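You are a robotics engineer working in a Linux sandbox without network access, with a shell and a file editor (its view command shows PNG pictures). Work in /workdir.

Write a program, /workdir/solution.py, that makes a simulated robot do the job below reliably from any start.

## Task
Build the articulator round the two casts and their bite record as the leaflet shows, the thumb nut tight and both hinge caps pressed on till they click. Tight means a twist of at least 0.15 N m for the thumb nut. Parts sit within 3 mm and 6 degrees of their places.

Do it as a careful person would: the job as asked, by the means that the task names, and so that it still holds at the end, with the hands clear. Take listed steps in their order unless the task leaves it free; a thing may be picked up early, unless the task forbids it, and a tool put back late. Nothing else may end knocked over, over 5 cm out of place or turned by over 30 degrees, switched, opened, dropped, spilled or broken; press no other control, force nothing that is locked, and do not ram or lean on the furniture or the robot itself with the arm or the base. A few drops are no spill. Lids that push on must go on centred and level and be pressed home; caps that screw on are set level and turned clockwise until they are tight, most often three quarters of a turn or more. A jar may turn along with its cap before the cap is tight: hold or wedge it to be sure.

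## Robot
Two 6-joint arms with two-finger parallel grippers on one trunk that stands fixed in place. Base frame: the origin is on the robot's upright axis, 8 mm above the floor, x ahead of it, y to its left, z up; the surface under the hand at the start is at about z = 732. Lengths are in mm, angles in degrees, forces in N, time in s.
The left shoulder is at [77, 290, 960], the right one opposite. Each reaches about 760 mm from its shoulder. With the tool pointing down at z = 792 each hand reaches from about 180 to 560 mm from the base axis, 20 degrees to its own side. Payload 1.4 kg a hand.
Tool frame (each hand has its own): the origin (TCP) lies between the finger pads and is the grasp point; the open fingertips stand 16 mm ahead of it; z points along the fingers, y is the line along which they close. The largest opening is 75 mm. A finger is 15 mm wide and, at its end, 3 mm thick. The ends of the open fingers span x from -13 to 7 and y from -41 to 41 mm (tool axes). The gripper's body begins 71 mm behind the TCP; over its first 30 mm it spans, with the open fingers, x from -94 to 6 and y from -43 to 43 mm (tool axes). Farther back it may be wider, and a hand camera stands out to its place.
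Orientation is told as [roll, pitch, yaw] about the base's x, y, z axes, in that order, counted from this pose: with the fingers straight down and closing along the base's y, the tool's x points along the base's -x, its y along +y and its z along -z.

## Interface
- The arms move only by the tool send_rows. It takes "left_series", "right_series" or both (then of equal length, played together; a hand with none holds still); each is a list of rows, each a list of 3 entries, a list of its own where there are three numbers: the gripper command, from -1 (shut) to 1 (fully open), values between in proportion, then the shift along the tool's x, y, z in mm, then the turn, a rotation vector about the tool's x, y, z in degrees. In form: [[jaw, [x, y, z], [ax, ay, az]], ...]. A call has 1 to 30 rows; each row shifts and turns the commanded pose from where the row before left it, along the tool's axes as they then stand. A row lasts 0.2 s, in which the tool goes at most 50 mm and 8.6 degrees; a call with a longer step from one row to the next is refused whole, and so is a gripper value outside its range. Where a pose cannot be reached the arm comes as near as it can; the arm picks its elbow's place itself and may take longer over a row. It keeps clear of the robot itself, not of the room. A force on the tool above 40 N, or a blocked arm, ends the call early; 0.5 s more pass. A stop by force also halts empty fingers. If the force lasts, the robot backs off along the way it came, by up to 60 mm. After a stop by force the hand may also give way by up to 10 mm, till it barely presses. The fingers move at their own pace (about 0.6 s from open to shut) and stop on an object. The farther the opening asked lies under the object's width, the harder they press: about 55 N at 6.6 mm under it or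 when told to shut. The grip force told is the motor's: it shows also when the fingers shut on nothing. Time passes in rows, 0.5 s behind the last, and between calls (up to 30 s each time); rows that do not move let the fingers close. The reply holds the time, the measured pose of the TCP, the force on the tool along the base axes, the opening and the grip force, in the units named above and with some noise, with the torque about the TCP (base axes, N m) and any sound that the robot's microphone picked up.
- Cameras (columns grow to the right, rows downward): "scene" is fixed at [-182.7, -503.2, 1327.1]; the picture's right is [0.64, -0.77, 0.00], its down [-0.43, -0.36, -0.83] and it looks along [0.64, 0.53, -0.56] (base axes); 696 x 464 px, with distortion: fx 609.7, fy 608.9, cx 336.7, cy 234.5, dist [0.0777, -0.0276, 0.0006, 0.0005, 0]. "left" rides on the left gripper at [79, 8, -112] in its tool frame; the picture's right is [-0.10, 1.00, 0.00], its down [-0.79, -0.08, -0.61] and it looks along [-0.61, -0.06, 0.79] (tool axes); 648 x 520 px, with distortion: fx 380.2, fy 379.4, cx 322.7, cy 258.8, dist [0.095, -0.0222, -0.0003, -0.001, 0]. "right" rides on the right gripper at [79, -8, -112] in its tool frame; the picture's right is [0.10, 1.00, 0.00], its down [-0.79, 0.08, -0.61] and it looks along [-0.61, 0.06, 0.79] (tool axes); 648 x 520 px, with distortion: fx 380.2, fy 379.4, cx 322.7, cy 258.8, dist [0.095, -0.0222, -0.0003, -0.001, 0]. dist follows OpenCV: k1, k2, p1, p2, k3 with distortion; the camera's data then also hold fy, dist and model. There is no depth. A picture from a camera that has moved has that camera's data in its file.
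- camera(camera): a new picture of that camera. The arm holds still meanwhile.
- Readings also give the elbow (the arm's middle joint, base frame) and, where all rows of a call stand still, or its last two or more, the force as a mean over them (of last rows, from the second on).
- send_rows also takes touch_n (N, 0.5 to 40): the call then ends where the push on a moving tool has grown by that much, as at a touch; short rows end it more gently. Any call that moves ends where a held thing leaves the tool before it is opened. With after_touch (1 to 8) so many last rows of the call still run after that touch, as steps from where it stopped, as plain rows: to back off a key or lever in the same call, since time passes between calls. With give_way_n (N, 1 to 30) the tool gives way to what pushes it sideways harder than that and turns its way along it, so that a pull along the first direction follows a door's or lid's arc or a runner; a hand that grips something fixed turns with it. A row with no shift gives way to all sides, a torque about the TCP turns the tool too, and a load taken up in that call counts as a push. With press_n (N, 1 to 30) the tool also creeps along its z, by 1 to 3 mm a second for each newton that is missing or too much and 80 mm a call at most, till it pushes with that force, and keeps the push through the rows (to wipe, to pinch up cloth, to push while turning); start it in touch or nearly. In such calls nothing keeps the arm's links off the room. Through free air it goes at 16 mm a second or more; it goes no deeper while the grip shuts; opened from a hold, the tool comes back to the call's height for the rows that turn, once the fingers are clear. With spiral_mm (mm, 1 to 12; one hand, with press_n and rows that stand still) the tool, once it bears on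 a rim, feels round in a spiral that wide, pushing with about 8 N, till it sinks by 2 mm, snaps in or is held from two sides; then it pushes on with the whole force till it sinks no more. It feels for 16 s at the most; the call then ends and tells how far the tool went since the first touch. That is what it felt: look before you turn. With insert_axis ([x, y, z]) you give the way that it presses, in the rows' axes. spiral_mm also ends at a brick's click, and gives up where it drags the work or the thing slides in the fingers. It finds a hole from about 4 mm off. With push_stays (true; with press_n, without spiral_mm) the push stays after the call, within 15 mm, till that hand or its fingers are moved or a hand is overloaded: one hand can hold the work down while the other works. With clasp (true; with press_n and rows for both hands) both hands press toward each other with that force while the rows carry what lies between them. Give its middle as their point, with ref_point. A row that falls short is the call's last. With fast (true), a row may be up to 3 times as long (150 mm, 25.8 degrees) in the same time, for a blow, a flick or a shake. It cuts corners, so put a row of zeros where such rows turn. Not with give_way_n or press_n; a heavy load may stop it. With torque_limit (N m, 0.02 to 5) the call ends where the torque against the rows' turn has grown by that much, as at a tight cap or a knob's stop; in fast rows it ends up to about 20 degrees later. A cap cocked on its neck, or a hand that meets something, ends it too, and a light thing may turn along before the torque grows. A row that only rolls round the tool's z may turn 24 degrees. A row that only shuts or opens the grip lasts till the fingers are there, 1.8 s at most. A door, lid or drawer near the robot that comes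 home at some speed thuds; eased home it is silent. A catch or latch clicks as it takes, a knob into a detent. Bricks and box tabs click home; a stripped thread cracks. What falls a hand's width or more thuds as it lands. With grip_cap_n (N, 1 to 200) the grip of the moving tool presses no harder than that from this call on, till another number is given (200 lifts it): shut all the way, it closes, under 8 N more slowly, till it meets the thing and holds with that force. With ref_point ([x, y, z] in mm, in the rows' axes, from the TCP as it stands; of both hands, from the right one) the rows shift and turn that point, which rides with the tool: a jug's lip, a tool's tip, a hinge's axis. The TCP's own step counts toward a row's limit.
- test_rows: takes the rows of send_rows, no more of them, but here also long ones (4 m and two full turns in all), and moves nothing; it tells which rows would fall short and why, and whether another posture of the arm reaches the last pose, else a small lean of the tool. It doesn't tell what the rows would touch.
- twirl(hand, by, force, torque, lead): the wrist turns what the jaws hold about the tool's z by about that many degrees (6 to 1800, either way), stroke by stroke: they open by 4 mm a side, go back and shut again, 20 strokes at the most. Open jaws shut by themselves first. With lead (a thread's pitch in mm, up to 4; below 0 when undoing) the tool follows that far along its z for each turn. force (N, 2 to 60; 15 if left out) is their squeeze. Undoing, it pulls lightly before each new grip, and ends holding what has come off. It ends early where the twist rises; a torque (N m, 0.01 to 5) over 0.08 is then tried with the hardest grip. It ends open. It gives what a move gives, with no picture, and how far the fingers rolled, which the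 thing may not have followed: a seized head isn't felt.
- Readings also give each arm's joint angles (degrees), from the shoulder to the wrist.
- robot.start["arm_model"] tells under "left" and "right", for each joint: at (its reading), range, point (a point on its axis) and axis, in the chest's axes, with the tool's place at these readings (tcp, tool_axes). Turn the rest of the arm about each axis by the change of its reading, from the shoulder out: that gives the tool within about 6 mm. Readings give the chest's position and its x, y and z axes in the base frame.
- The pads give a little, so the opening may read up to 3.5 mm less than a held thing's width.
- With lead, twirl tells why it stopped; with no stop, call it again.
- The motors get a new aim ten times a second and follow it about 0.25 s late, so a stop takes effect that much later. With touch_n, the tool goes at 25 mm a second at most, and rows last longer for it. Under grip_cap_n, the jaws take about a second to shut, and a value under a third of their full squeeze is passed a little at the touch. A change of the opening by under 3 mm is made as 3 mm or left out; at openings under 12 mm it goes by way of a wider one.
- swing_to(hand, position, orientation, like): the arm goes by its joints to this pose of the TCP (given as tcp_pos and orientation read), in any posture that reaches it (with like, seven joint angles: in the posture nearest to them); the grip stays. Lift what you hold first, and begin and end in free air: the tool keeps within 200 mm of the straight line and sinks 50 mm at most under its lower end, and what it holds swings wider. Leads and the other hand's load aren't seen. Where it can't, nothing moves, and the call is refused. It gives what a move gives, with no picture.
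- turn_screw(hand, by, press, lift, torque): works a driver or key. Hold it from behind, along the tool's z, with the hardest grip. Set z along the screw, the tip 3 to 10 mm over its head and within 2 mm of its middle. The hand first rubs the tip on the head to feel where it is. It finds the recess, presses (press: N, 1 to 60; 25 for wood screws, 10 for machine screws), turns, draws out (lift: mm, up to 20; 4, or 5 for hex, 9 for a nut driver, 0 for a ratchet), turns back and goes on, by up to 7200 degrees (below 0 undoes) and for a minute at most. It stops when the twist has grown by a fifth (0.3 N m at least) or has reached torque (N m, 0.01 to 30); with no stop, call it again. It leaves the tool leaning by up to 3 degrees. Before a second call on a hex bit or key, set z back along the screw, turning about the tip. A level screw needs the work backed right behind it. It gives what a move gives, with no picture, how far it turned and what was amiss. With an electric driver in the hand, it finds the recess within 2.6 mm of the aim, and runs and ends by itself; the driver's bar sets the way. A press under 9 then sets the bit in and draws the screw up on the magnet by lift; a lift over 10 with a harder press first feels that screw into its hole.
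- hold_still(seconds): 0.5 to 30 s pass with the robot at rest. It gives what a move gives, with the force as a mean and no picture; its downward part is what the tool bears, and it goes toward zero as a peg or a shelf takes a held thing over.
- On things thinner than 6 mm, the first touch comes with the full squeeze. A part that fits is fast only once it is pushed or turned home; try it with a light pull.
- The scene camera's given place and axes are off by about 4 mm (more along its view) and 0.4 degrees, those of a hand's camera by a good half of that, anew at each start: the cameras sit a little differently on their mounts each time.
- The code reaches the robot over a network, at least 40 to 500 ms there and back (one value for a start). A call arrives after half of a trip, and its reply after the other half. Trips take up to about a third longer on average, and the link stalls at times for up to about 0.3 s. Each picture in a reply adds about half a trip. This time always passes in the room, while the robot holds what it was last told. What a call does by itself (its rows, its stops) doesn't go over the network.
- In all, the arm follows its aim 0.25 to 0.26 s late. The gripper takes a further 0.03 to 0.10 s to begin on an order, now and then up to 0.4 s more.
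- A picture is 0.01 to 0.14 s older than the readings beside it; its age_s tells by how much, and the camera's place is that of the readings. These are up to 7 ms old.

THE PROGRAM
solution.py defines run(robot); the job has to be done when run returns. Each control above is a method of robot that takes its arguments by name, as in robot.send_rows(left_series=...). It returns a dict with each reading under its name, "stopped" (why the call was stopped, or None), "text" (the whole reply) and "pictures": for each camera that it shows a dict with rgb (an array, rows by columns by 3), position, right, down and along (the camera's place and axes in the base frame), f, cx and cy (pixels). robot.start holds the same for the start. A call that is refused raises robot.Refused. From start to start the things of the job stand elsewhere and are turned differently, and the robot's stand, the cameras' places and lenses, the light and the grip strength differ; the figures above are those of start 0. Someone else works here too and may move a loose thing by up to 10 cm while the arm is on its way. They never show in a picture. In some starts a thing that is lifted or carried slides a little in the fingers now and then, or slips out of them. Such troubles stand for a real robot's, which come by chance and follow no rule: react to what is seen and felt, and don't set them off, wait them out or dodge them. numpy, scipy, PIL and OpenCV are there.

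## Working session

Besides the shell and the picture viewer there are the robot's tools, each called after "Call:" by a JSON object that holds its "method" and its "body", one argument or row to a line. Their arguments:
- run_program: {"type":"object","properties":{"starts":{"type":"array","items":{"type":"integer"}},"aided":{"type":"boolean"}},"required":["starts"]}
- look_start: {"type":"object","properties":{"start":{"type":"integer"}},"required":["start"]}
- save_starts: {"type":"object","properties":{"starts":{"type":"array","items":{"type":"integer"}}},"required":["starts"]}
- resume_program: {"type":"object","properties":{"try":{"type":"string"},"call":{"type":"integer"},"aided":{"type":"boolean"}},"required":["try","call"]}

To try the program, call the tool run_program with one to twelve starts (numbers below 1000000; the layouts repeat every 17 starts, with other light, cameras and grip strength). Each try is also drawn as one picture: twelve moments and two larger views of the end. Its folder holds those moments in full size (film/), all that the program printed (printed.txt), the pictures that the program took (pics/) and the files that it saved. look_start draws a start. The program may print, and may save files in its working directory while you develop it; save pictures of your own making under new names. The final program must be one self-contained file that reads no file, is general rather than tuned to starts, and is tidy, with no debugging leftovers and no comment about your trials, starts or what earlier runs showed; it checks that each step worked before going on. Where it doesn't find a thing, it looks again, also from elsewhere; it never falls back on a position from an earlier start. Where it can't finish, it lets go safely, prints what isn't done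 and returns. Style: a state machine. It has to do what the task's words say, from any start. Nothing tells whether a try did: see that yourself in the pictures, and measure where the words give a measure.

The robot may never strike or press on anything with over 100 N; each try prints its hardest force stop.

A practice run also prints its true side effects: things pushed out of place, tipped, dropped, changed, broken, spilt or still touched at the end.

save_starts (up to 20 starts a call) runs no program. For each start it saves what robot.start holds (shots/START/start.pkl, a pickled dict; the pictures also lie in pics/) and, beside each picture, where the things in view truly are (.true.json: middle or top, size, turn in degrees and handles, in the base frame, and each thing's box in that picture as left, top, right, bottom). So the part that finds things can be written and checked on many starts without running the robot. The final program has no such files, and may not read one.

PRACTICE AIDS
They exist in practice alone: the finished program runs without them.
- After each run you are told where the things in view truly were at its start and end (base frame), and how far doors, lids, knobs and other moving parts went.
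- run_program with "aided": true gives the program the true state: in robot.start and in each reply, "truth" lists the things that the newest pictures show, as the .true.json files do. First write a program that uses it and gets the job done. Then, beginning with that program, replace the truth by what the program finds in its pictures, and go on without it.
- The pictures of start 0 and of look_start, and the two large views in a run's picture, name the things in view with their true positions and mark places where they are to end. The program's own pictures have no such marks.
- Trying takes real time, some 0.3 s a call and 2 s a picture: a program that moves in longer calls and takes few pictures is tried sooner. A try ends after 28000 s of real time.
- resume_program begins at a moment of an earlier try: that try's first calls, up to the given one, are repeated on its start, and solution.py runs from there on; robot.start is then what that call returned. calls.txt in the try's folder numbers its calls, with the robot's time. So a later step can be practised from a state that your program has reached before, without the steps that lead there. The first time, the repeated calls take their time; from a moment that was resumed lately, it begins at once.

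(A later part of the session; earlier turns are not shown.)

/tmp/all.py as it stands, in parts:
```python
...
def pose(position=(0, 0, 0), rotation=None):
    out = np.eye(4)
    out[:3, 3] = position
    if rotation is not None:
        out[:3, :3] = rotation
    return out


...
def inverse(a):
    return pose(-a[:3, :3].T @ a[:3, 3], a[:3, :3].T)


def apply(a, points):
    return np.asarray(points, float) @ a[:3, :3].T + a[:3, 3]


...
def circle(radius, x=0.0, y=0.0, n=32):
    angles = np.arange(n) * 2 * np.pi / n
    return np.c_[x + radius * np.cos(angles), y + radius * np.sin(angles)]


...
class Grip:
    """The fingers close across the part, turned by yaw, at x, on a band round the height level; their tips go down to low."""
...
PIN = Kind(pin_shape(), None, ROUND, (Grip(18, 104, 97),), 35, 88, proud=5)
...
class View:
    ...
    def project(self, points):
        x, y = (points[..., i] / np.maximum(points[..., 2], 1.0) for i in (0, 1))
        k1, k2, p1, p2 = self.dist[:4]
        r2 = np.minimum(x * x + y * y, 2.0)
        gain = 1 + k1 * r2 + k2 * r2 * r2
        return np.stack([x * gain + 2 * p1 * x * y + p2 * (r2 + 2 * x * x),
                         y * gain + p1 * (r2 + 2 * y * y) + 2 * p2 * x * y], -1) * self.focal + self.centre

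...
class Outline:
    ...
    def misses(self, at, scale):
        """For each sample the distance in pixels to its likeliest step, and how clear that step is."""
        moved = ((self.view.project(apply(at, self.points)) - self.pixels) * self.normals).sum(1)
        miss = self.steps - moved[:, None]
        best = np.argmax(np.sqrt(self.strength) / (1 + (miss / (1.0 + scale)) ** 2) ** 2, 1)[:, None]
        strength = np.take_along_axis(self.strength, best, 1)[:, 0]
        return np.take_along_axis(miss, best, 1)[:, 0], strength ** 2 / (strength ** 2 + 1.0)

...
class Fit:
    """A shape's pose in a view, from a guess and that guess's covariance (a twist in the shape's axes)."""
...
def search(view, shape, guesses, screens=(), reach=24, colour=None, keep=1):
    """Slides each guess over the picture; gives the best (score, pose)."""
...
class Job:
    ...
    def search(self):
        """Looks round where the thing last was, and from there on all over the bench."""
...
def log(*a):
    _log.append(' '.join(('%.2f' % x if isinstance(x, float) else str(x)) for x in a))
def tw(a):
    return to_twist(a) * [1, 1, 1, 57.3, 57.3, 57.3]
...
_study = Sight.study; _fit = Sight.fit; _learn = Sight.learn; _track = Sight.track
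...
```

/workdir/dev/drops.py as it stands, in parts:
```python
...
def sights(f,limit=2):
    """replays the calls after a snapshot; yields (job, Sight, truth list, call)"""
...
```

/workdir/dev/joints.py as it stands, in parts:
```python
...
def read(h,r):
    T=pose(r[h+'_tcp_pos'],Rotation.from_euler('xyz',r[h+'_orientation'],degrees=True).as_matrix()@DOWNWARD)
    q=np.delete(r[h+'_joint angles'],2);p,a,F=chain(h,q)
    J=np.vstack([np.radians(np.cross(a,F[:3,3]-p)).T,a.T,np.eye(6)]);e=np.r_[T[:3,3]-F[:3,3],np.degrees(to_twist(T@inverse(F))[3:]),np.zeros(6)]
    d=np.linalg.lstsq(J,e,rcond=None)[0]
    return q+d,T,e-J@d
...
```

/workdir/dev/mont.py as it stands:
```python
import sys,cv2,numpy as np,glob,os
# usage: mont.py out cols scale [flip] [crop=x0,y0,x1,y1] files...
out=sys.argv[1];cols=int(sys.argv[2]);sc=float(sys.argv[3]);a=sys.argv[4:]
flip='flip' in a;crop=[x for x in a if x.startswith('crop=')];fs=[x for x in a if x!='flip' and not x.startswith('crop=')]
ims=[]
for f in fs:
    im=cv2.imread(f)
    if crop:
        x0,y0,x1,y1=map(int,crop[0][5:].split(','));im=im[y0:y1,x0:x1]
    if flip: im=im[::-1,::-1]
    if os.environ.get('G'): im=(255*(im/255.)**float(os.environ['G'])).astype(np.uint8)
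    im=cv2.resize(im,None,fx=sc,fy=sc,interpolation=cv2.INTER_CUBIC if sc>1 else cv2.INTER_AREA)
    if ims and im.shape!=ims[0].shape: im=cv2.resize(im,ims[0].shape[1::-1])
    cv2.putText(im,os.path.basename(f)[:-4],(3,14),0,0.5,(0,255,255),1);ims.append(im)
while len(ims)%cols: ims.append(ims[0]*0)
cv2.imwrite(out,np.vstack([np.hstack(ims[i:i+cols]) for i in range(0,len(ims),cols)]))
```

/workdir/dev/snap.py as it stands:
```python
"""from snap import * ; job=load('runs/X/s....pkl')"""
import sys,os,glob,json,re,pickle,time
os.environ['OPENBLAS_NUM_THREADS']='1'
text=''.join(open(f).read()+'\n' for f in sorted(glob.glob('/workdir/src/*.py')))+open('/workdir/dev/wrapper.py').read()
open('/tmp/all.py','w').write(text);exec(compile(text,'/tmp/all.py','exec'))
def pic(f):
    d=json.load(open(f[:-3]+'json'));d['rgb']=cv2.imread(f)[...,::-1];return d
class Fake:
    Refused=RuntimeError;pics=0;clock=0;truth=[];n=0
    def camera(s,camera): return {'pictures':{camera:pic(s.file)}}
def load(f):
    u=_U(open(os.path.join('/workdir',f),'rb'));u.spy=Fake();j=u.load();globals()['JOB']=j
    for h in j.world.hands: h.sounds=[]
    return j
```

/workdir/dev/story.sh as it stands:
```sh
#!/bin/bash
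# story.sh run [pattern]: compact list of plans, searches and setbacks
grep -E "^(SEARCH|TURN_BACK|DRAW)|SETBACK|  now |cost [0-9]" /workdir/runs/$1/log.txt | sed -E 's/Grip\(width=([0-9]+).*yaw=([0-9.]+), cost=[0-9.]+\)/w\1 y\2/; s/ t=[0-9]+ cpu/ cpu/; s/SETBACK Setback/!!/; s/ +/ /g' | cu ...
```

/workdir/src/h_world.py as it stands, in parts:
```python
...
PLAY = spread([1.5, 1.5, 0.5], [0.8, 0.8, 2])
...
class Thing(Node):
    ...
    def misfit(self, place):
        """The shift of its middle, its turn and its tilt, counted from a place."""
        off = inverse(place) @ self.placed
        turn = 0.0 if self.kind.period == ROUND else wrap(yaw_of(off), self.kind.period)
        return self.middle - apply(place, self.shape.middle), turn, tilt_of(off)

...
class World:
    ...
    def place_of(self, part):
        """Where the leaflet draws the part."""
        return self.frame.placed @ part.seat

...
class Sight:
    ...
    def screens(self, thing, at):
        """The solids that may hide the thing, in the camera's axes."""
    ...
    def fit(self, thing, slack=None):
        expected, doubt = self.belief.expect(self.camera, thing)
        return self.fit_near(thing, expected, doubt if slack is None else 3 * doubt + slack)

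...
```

View /tmp/m7.png

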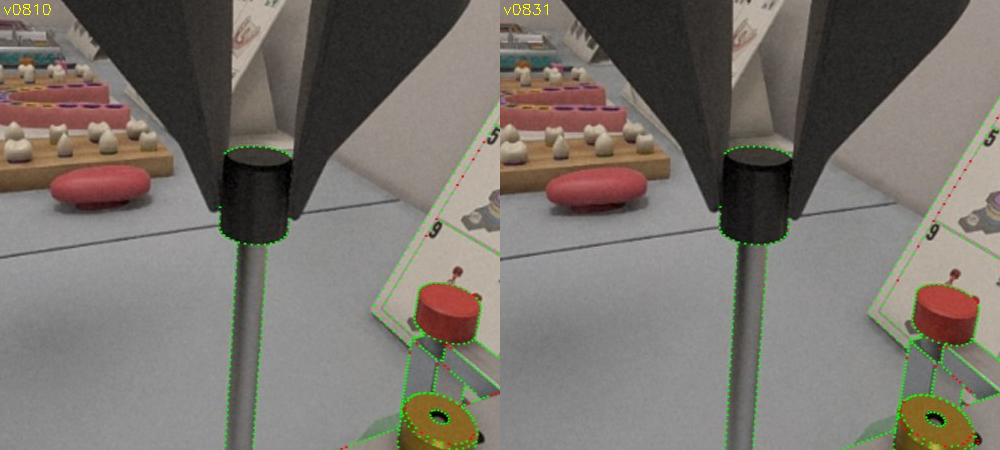

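```bash
cd /workdir && python3 dev/mont.py /tmp/m7.png 2 0.55 runs/031_start44/v0810.jpg runs/031_start46/$(grep -A6 "^INSERT incisal pin" runs/031_start46/log.txt | grep -m1 -oE "look #[0-9]+" | awk -F'#' '{printf "v%04d.jpg",$2}'); for r in runs/02[56]_start* runs/03[01]_start*; do python3 - $r <<'EOF'
import sys,re
L=open(sys.argv[1]+'/log.txt').read()
m=list(re.finditer(r'incisal pin (\w+) Grip.*tilt (-?\d+)',L))
if m:
    m=m[-1];rest=L[m.end():];a=re.search(r'INSERT.*#(\d+)',rest);b=re.search(r'(TRUE_UP|RELEASE).*#(\d+)',rest)
    if a and b: print(sys.argv[1][14:],m[1][0],m[2],int(b[2])-int(a[1]),end=' | ')
EOF
done; dev/story.sh 031_start44 | cut -c700-
```

```text
1 r 24 29 | 13 r 36 31 | 16 r 54 22 | 2 r 24 34 | 14 r 24 53 | 19 r 24 42 | 22 r 24 31 | 25 r 24 38 | 28 r 36 44 | 30 r 36 25 | 5 r 24 44 | 33 r 54 43 | 34 r 36 82 | 35 r 24 35 | 37 r 36 52 | 38 r 36 45 | 40 r 24 34 | 41 r 36 40 | 43 r 24 33 | 44 r 44 397 | 46 r 36 63 | ncisal pin #1227 cpu=178| incisal pin right w18 y0.0 tilt 44 cost 1.6 | !!('it does not go in')|
```

View /tmp/m7.png

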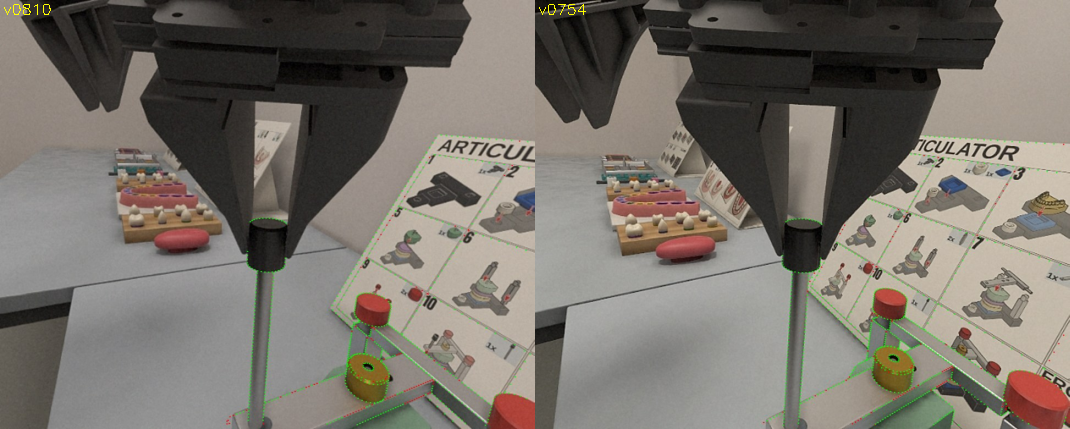

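```bash
cd /workdir/dev && cat > /tmp/t3.py <<'EOF'
from drops import *
ims=[]
for d,k,lim in (('031_start44',0,4),('031_start44',-1,4),('031_start43',0,1),('031_start40',0,1),('030_start14',0,2)):
    fs=[f for f in sorted(glob.glob(f'/workdir/runs/{d}/s*_insert.pkl'))[-6:] if load(f).part.kind is PIN]
    for j,s,truth,n in sights(fs[k],lim):
        at=inverse(s.eye)@j.part.placed;c=s.view.project(at[:3,3]);r=40
        M=np.array([[-130/r,0,130+c[0]*130/r],[0,-130/r,160+c[1]*130/r]]);im=cv2.warpAffine((255*(s.view.rgb[...,::-1]/255.)**.75).astype(np.uint8),M,(260,240),flags=cv2.INTER_CUBIC)
        cv2.circle(im,(130,160),2,(0,255,0));cv2.putText(im,'%s #%d t%d h%.0f'%(d[9:],n,j.move.tilt,j.height),(3,12),0,.45,(0,255,255));ims.append(im)
cv2.imwrite('/tmp/m7.png',np.vstack([np.hstack(ims[i:i+4]) for i in range(0,12,4)]))
EOF
./py /tmp/t3.py
```

```text
(no output)
```

View /tmp/m7.png

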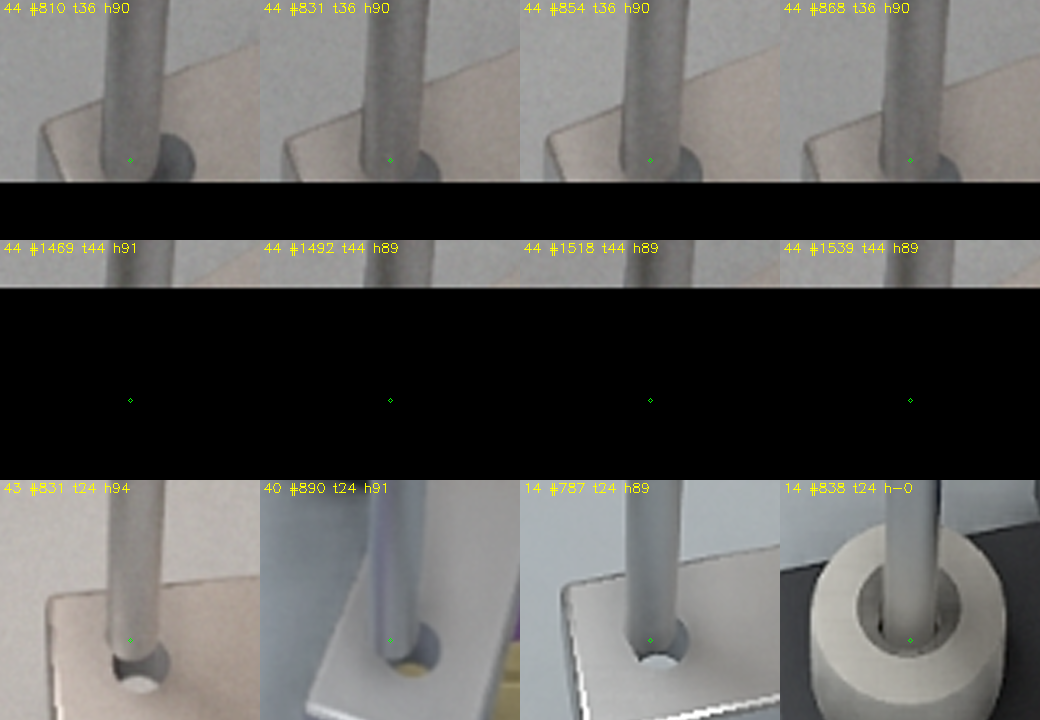

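```bash
cd /workdir && python3 dev/mont.py /tmp/m7.png 1 1.7 crop=380,500,972,780 runs/031_start44/v0810.jpg runs/031_start43/v0831.jpg; grep -E "NUT \[" runs/031_start44/log.txt | tail -2 | tr -s ' '; grep "MISFIT arm" runs/031_start*/log.txt | sed 's/.*start//; s/.log.txt: *MISFIT arm//' | tr -s ' ' | tr '\n' ';'; python3 dev/truth.py 031_start44 600 835 | grep -oE "^[0-9]+|arm [^|]*" | tr '\n' ' '
```

```text
 NUT [ 0.8 -0.4 -0.3 -0.3 -0. 0.1] [-1.7 0.3 0.7 0.4 -0.7 0.5] [ 0.6 -0.4 0.1 -0. -0.2 -1. ] [-0.4 -0.6 0.1 0.2 -0.1 -0. ]
 NUT [ 0.6 -0.4 -0.3 -0.3 0. 0.1] [-2. 0.3 0.7 0.3 -0.9 0.5] [ 0.5 -0.4 0.1 0. -0.2 -0.8] [-0.5 -0.7 0.1 0.2 -0.1 0. ]
33 [-1.3 0. 0.3 -0.3 0.1 0.8];34 [-0.7 1. 0.2 -0.1 -0.1 -0.2];35 [-0.8 0.5 0.5 0.2 0.2 0.1];37 [ 0.3 0.9 0.2 -0.2 0. 0. ];38 [-0.8 0.7 0.1 0.2 0. 0.2];40 [ 0.4 0.6 0.4 -0.1 0.2 0.4];41 [-0.5 0.5 0.2 -0.6 0.4 0.5];43 [-1. 0.8 0.3 -0. 0.1 0.1];44 [ 0.2 -0.6 0.3 0. 0. 0.3];46 [-0.8 0.5 0.2 0. -0.1 0.4];612 arm 0,-1,0  629 633 arm 0,-1,0 y1 635 649 arm 0,0,0 651 arm 0,-1,0 653 arm 0,-1,0 y1  655 668 arm 1,2,0 y-4 t1  670 arm 0,1,0  672 arm 0,1,0 y1 676 arm 0,0,0 y1  698 711 714 arm 1,0,0 y1  733 751 763 765 790 arm 1,0,0  831 arm 0,0,0 t1  
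```

View /tmp/m7.png

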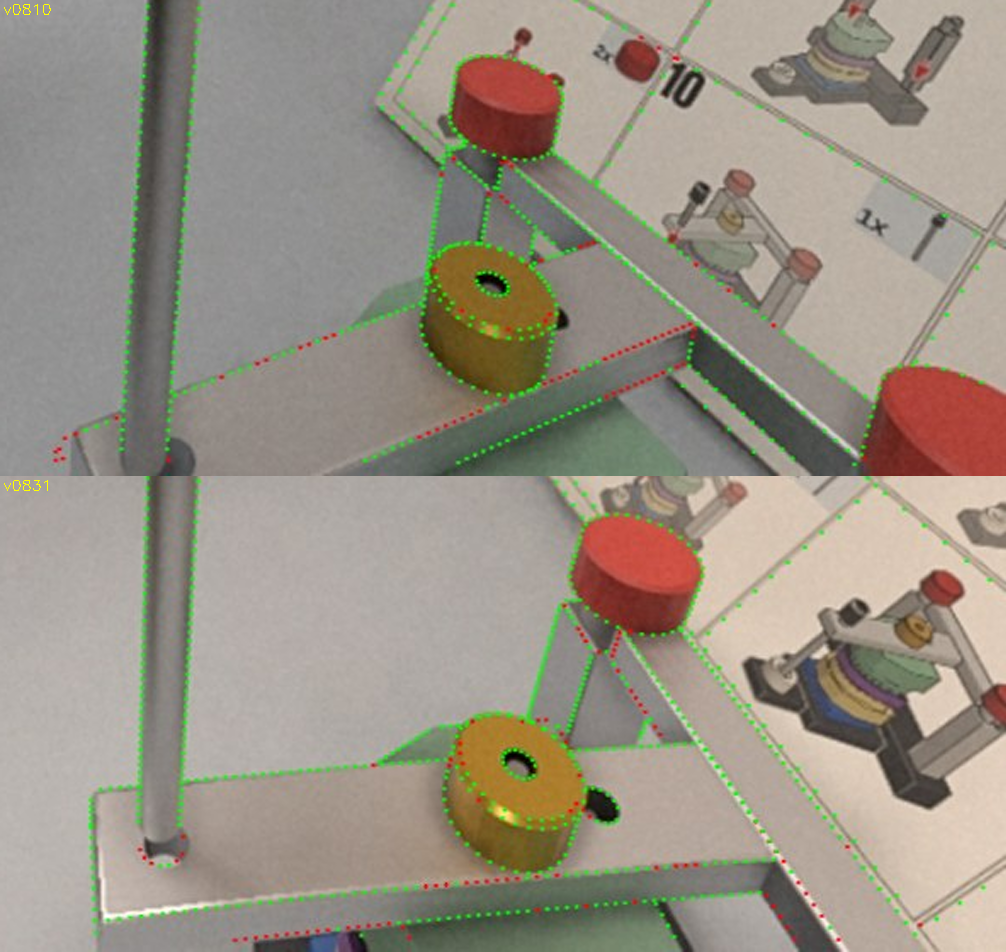

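```bash
cd /workdir && grep -E "NUT \[" runs/031_start44/log.txt | sed -E 's/[^]]*\] \[ *([-0-9.]+).*/\1/' | tr '\n' ' '; grep -A3 "^VERIFY arm" runs/031_start44/log.txt | cut -c1-150; grep "seat error" runs/031_start44/log.txt | tail -6 | head -3; cd dev; cat > /tmp/t3.py <<'EOF'
from drops import *
import snap
d='031_start44'
fs=sorted(glob.glob(f'/workdir/runs/{d}/s*.pkl'))
for f in [f for f in fs if 330<int(f.split('/')[-1][1:5])<830 and ('insert' in f or 'choose' in f)]:
    for j,s,truth,n in sights(f,2):
        w=j.world;a=w.named['arm'];s.fits={};s.learned={};snap._study(s)
        if a not in s.confirmed or a.parent is not w.frame: continue
        at=inverse(s.eye)@a.placed;out=[]
        for dx in (0,1.5,3):
            g=Fit(s.view,a.shape,at,PLAY,s.screens(a,at),3,at@pose((dx,0,0)));out.append('%.1f m%.2f e%.0f'%((inverse(at)@g.at)[0,3],g.merit,g.evidence))
        g=s.fit(a,a.slack);h=s.fit(a)
        print(n,a.misfit(w.place_of(a))[0].round(1),'own s%.2f m%.2f e%.0f |'%(h.score,h.merit,h.evidence),out,'slack %.1f m%.2f'%((inverse(at)@g.at)[0,3],g.merit))
EOF
./py /tmp/t3.py
```

```text
0.1 -0.1 0.5 0.9 0.4 -0.4 0.1 -0.3 -0.2 -0.1 -0.4 -0.6 -0.4 -0.3 -0.2 -0.2 -0.4 -0.5 -0.2 -0.2 -0.9 -0.9 -0.5 -0.5 -0.7 -0.9 -0.4 -0.3 -0.6 -1.1 -0.8 -0.7 -0.5 -0.4 -0.8 -1.1 -0.8 -0.6 -0.6 -0.9 -0.1 0.1 0.1 0.2 -2. -2.4 -3. -3.1 -2.7 -2.3 -2. -1.7 -2. VERIFY arm #405 t=761 cpu=64
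  look #406 p86 l 1.1s llea 79/65, ssta 97/27, ucas 81/59, lpos 81/71, rpos 87/65, aarm 89/71
      surprise arm [-0.18  0.1   0.45 -0.14  0.35  0.19]
    seat error [-0.38 -0.79  0.17 -0.06  0.37  0.07]
    seat error [-0.38 -0.79  0.17 -0.06  0.37  0.07]
    seat error [ 0.1  -0.61  6.14 -0.46  0.69  0.11]
    seat error [-0.39  0.21  0.4   0.18 -0.    0.21]Traceback (most recent call last):
  File "/tmp/t3.py", line 5, in <module>
    for f in [f for f in fs if 330<int(f.split('/')[-1][1:5])<830 and ('insert' in f or 'choose' in f)]:
                                   ~~~^^^^^^^^^^^^^^^^^^^^^^^
ValueError: invalid literal for int() with base 10: 'tart'
```

```bash
cd /workdir/dev; sed -i "s#/s\*.pkl#/s0*.pkl#" /tmp/t3.py; ./py /tmp/t3.py; cd ..; grep -E "look #(655|668|670|672|676|678)" -A3 runs/031_start44/log.txt | grep -E "look|NUT" | tr -s ' ' | cut -c1-170; grep -E "^[A-Z].*#6[4-9][0-9] " runs/031_start44/log.txt | cut -d' ' -f1,4 | tr '\n' ' '
```

```text
427 [-0.4 -1.1 -0.2] own s0.69 m0.65 e239 | ['0.1 m0.66 e247', '0.6 m0.64 e229', '1.9 m0.49 e100'] slack 0.3 m0.66
436 [-0.4 -1.2 -0.1] own s0.59 m0.60 e167 | ['0.1 m0.61 e169', '0.7 m0.63 e208', '1.0 m0.55 e140'] slack -0.1 m0.65
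443 [-0.1 -0.8 -0.3] own s0.68 m0.64 e189 | ['-1.0 m0.67 e218', '0.8 m0.64 e195', '0.8 m0.64 e196'] slack -1.6 m0.67
446 [ 0.  -0.8  0.1] own s0.79 m0.75 e440 | ['0.2 m0.75 e446', '0.8 m0.76 e453', '2.5 m0.41 e60'] slack 0.2 m0.76
698 [0.1 0.5 0.2] own s0.57 m0.68 e289 | ['-0.3 m0.68 e292', '-0.3 m0.69 e302', '1.9 m0.36 e11'] slack -0.4 m0.68
711 [0.1 0.4 0.2] own s0.63 m0.73 e319 | ['-0.2 m0.74 e329', '-0.2 m0.73 e323', '1.8 m0.37 e16'] slack -0.3 m0.74
719 [0.1 0.5 0.1] own s0.65 m0.73 e280 | ['-0.1 m0.74 e296', '-0.1 m0.73 e287', '1.8 m0.32 e-41'] slack -0.3 m0.74
733 [0.1 0.6 0.2] own s0.60 m0.69 e247 | ['-0.1 m0.72 e266', '-0.1 m0.73 e273', '2.1 m0.32 e-42'] slack -0.2 m0.72
751 [0.5 0.8 0.3] own s0.65 m0.68 e251 | ['0.4 m0.67 e247', '0.4 m0.68 e250', '2.5 m0.25 e-155'] slack -2.9 m0.71
763 [0.5 0.8 0.4] own s0.72 m0.76 e309 | ['0.2 m0.75 e302', '0.2 m0.74 e295', '3.0 m0.27 e-138'] slack 0.3 m0.75
777 [-2.2  1.6  0.1] own s0.57 m0.63 e177 | ['-0.3 m0.63 e179', '2.8 m0.55 e134', '0.8 m0.44 e48'] slack -0.5 m0.64
790 [-2.4  1.6  0.2] own s0.66 m0.71 e254 | ['-0.2 m0.71 e253', '3.1 m0.62 e204', '1.8 m0.48 e86'] slack -0.4 m0.71
810 [-1.9  1.5 -0.1] own s0.76 m0.74 e277 | ['-0.6 m0.77 e299', '2.2 m0.71 e273', '2.2 m0.72 e274'] slack -1.0 m0.78
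831 [-1.9  1.5 -0. ] own s0.83 m0.79 e305 | ['-0.8 m0.80 e317', '2.3 m0.75 e291', '2.3 m0.76 e295'] slack -1.4 m0.80
 look #655 p132 l 1.2s ffra 88/36, itab 88/100, mpla 90/35, lcas 88/63, brec 78/46, ucas 71/44, rpos 80/83, aarm 69/77, tnut 94/80
 NUT [-0.8 -1. -0.2 0.3 -0.1 0.1] [-0.9 -1.4 0.4 1.1 0.3 1. ] [-0.5 -1. -0. 0.5 -0.4 0.8] [-1. -1.3 0.1 -0.3 -0.1 -1.4]
 look #668 p133 l 2.1s ffra 95/43, itab 94/100, mpla 88/40, lcas 86/60, brec 84/44, ucas 63/47, lpos 75/64, aarm 61/79, tnut 95/84, lcap 98/61, rcap 99/100
 NUT [ 0.1 0.5 -0.3 0. -0. 0.1] [-0.1 1.1 -0.4 0.1 -0.9 -3.4] [ 0.6 0.5 -0.1 -0. -0.8 -4.1] [-0.6 0.1 0.3 0.4 0.5 -4.4]
 look #670 p134 l 1.4s ffra 95/42, itab 93/100, mpla 89/37, lcas 87/56, brec 84/45, ucas 77/45, lpos 71/72, aarm 72/79, tnut 96/78, lcap 85/100, rcap 99/100
 NUT [-0.3 0.8 -0.3 -0.1 0. 0.1] [ 0.1 1.3 0.1 0.7 -0.3 -0.7] [ 0.1 0.9 -0.1 -0.1 -0.4 -1.6] [-0.8 0.5 0.2 0.3 0.5 -2.5]
 look #672 p135 l 1.5s ffra 95/39, itab 92/100, mpla 77/42, lcas 94/56, brec 86/45, ucas 74/44, lpos 70/73, aarm 63/81, tnut 94/76, lcap 94/79, rcap 99/100
 NUT [-0.2 0.5 -0.2 -0.1 0. 0.1] [ 0.1 0.8 0.2 0.3 -0.4 0.7] [ 0.1 0.4 0. -0.1 -0.3 -0.6] [-0.8 0.5 0.2 0.3 0.5 -2. ]
 look #676 p136 l 1.4s ffra 96/29, ssta 74/46, itab 92/100, mpla 75/43, lcas 91/60, brec 77/45, ucas 82/50, lpos 76/60, rpos 69/21, aarm 67/83, tnut 88/100, lcap 98/100, 
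 NUT [-0.1 0.3 -0.2 -0.1 0. 0.1] [ 0.2 0.5 0.2 0.2 -0.1 0.8] [ 0. 0.3 0.1 -0.1 -0.1 -0.3] [-0.9 0.5 0.2 0.2 0.4 -1.7]
OPEN_NUT #646 GRIP_NUT #647 STRAIGHTEN_CAST #650 TIGHTEN #655 CENTRE_ARM #667 CHOOSE #676 LOOK_AHEAD #676 PLAN #676 APPROACH #676 GRIP #681 LIFT #688 CARRY #690 BRING #690 INSERT #694 
```

```bash
cd /workdir/dev; cat > /tmp/t4.py <<'EOF'
from drops import *
import snap
d='031_start44'
f=[f for f in sorted(glob.glob(f'/workdir/runs/{d}/s0*.pkl')) if int(f.split('/')[-1][1:5])<777][-1]
for j,s,truth,n in sights(f,2):
    w=j.world;a=w.named['arm'];s.fits={};s.learned={};snap._study(s)
at=inverse(s.eye)@a.placed;ims=[]
for dx in (0,1.5):
    g=Fit(s.view,a.shape,at,PLAY,s.screens(a,at),3,at@pose((dx,0,0)));print(n,tw(inverse(w.place_of(a))@s.eye@g.at))
    c=s.view.project(apply(at,(25,0,6)));k=3.3
    M=np.array([[-k,0,500+c[0]*k],[0,-k,290+c[1]*k]]);im=cv2.warpAffine((255*(s.view.rgb[...,::-1]/255.)**.75).astype(np.uint8),M,(1000,560),flags=cv2.INTER_CUBIC)
    miss,clear=g.outline.misses(g.at,.7)
    for q,m,cl in zip(s.view.project(apply(g.at,g.outline.points)),miss,clear): cv2.circle(im,tuple(int(16*v) for v in M@np.r_[q,1]),20,(0,255,0) if abs(m)<1 and cl>.3 else (0,0,255),-1,cv2.LINE_AA,4)
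    ims.append(im)
cv2.imwrite('/tmp/m7.png',np.vstack(ims))
EOF
./py /tmp/t4.py; sed -n 45,108p ../src/b_shape.py; sed -n 131,150p ../src/b_shape.py
```

```text
790 [-2.31  1.31  0.44  0.8  -2.56  0.83]
790 [0.98 1.31 0.24 0.07 0.31 0.29]
    def __init__(self, spacing=2.0, colour=None, shade=-np.inf):
        self.spacing, self.colour, self.shade = spacing, colour, shade
        self.solids, self.corners = [], []
        self.samples = np.zeros((0, 16))

    def edge(self, a, b, n1, n2, radius, crease, weight, sunk=0.0):
        """Samples of an edge between two faces, rounded off by the radius, perhaps sunk into a solid."""
        length = norm(b - a)
        count = max(1, int(round((length - 2) / self.spacing)))
        margin = min(1.0 / length, 0.5)
        along = margin + (1 - 2 * margin) * (np.arange(count) + 0.5) / count
        core = a + along[:, None] * (b - a) - radius * (n1 + n2) / (1 + n1 @ n2)
        weight *= min(1.0, length / count / self.spacing)
        rest = np.r_[(b - a) / length, n1, n2, radius, crease * weight, weight, sunk]
        self.samples = np.vstack([self.samples, np.c_[core, np.tile(rest, (count, 1))]])

    def solid(self, points):
        self.solids.append(halfspaces(points))
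        self.corners.append(np.asarray(points, float))
        return self

    def prism(self, outline, z0, z1, radius=0.0, top=1.0, side=1.0, foot=1.0, crease=0.3, at=np.eye(4)):
        """An upright prism; top, side and foot are the weights of those edges."""
        n, axes = len(outline), at[:3, :3]
        low, high = (apply(at, np.c_[outline, np.full(n, z)]) for z in (z0, z1))
        normals = np.cross(unit(np.roll(low, -1, 0) - low), axes[:, 2])
        for i in range(n):
            j = (i + 1) % n
            if top:
                self.edge(high[i], high[j], axes[:, 2], normals[i], radius, crease, top)
            if foot:
                self.edge(low[i], low[j], -axes[:, 2], normals[i], radius, crease, foot)
            if side:
                sharp = normals[i - 1] @ normals[i] < 0.9
                self.edge(low[i], high[i], normals[i - 1], normals[i], radius * sharp, crease * sharp, side)
        return self.solid(np.vstack([low, high]))

    def hole(self, outline, z, weight=0.5, sunk=0.0, face=UP):
        rim = np.c_[outline, np.full(len(outline), z)] - sunk * face
        for a, b in zip(rim, np.roll(rim, -1, 0)):
            self.edge(a, b, face, np.cross(UP, unit(b - a)), 0.0, 1.0, weight, sunk)
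        return self

    def contour(self, points, outward, toward, weight=1.0):
        """A line that is an outline for any eye lying roughly in the direction toward."""
            side = unit(np.cross(b - a, toward))
            side *= np.sign(side @ outward)
            front = unit(np.cross(side, b - a))
            self.edge(a, b, unit(front + 0.1 * side), unit(0.1 * side - front), 0.0, 0.0, weight)
        return self

    def box(self):
        corners = np.vstack(self.corners)
        return np.array([corners.min(0), corners.max(0)])

    @property
    def middle(self):
        return self.box.mean(0)

    def radius(self):
        return norm(np.vstack(self.corners) - self.middle).max()
    def seen_from(self, eye):
        """Points, outward directions and weights of the edges seen from the eye."""
        s = self.samples
        to_eye = unit(eye - s[:, :3])
        facing1, facing2 = (s[:, 6:9] * to_eye).sum(1), (s[:, 9:12] * to_eye).sum(1)
        contour = facing1 * facing2 < 0
        weight = np.where(contour, s[:, 14], s[:, 13] * (np.minimum(facing1, facing2) > 0.2))
        keep = (weight > 0) & ((s[:, 2] > self.shade) | (eye[2] < self.shade))
        s, to_eye, contour, weight = s[keep], to_eye[keep], contour[keep], weight[keep]
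        middle = unit(s[:, 6:9] + s[:, 9:12])
        across = unit(np.cross(s[:, 3:6], to_eye))
        across *= np.where((across * middle).sum(1) < 0, -1, 1)[:, None]
        points = s[:, :3] + s[:, 12:13] * np.where(contour[:, None], across, middle)
        lifted = points + (0.3 + 0.5 * s[:, 12:13]) * middle + 1.5 * to_eye + s[:, 15:] * s[:, 6:9]
        keep = ~hidden(self.solids, eye, lifted, 0.05)
        return points[keep], s[keep, 3:6], across[keep], weight[keep], (contour & (s[:, 15] == 0))[keep]
```

View /tmp/m7.png

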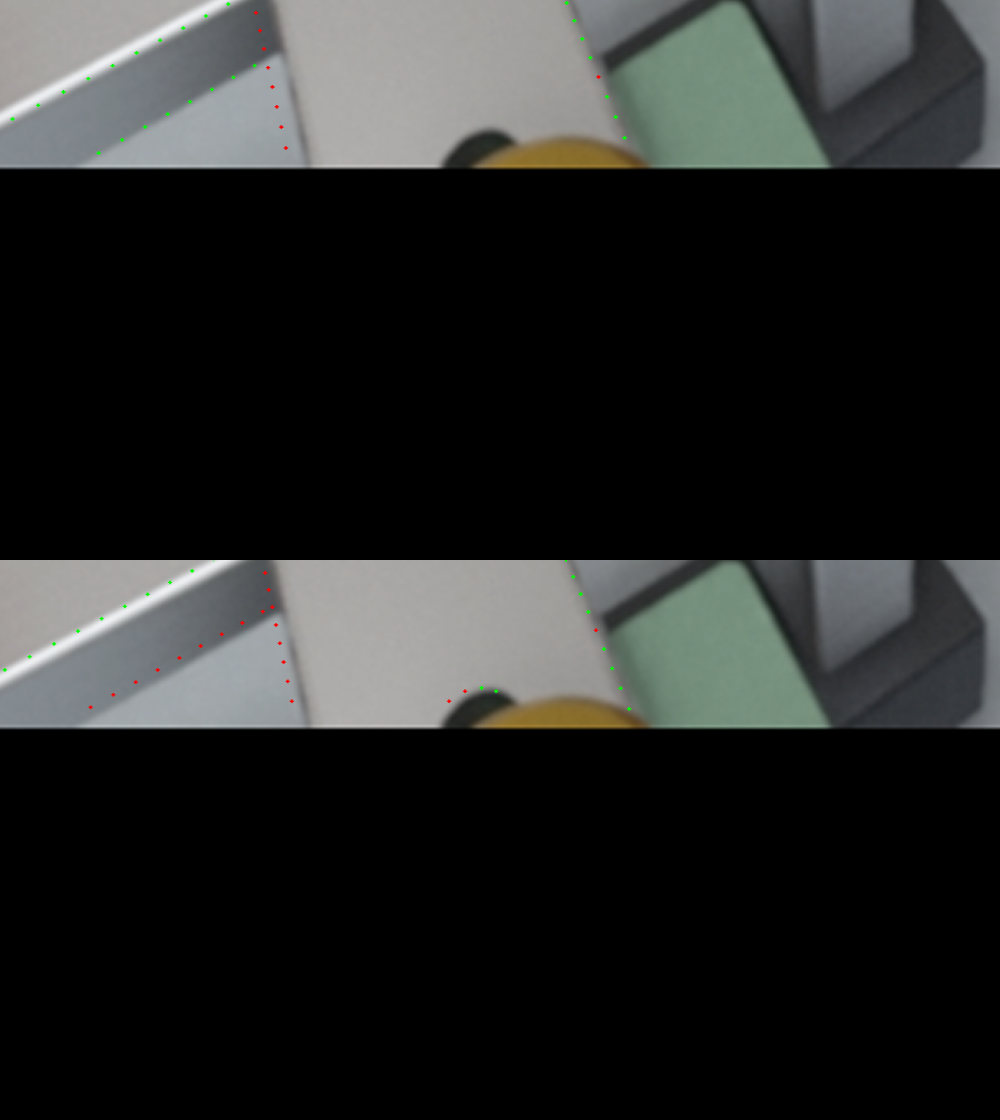

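```bash
cd /workdir && wc -l src/*.py && ls runs | tail -30
```

```text
   104 src/a_geometry.py
   148 src/b_shape.py
   210 src/c_parts.py
   247 src/d_view.py
    63 src/e_kinematics.py
   124 src/f_belief.py
   183 src/g_hand.py
   391 src/h_world.py
   104 src/hh_hunt.py
   369 src/i_planner.py
   587 src/j_job.py
  2530 total
026_start16
026_start2
027_start1
028_start20
028_start24
028_start26
028_start28
029_start18
029_start21
029_start23
029_start27
029_start29
030_start14
030_start16
030_start19
030_start22
030_start25
030_start28
030_start30
030_start5
031_start33
031_start34
031_start35
031_start37
031_start38
031_start40
031_start41
031_start43
031_start44
031_start46
```

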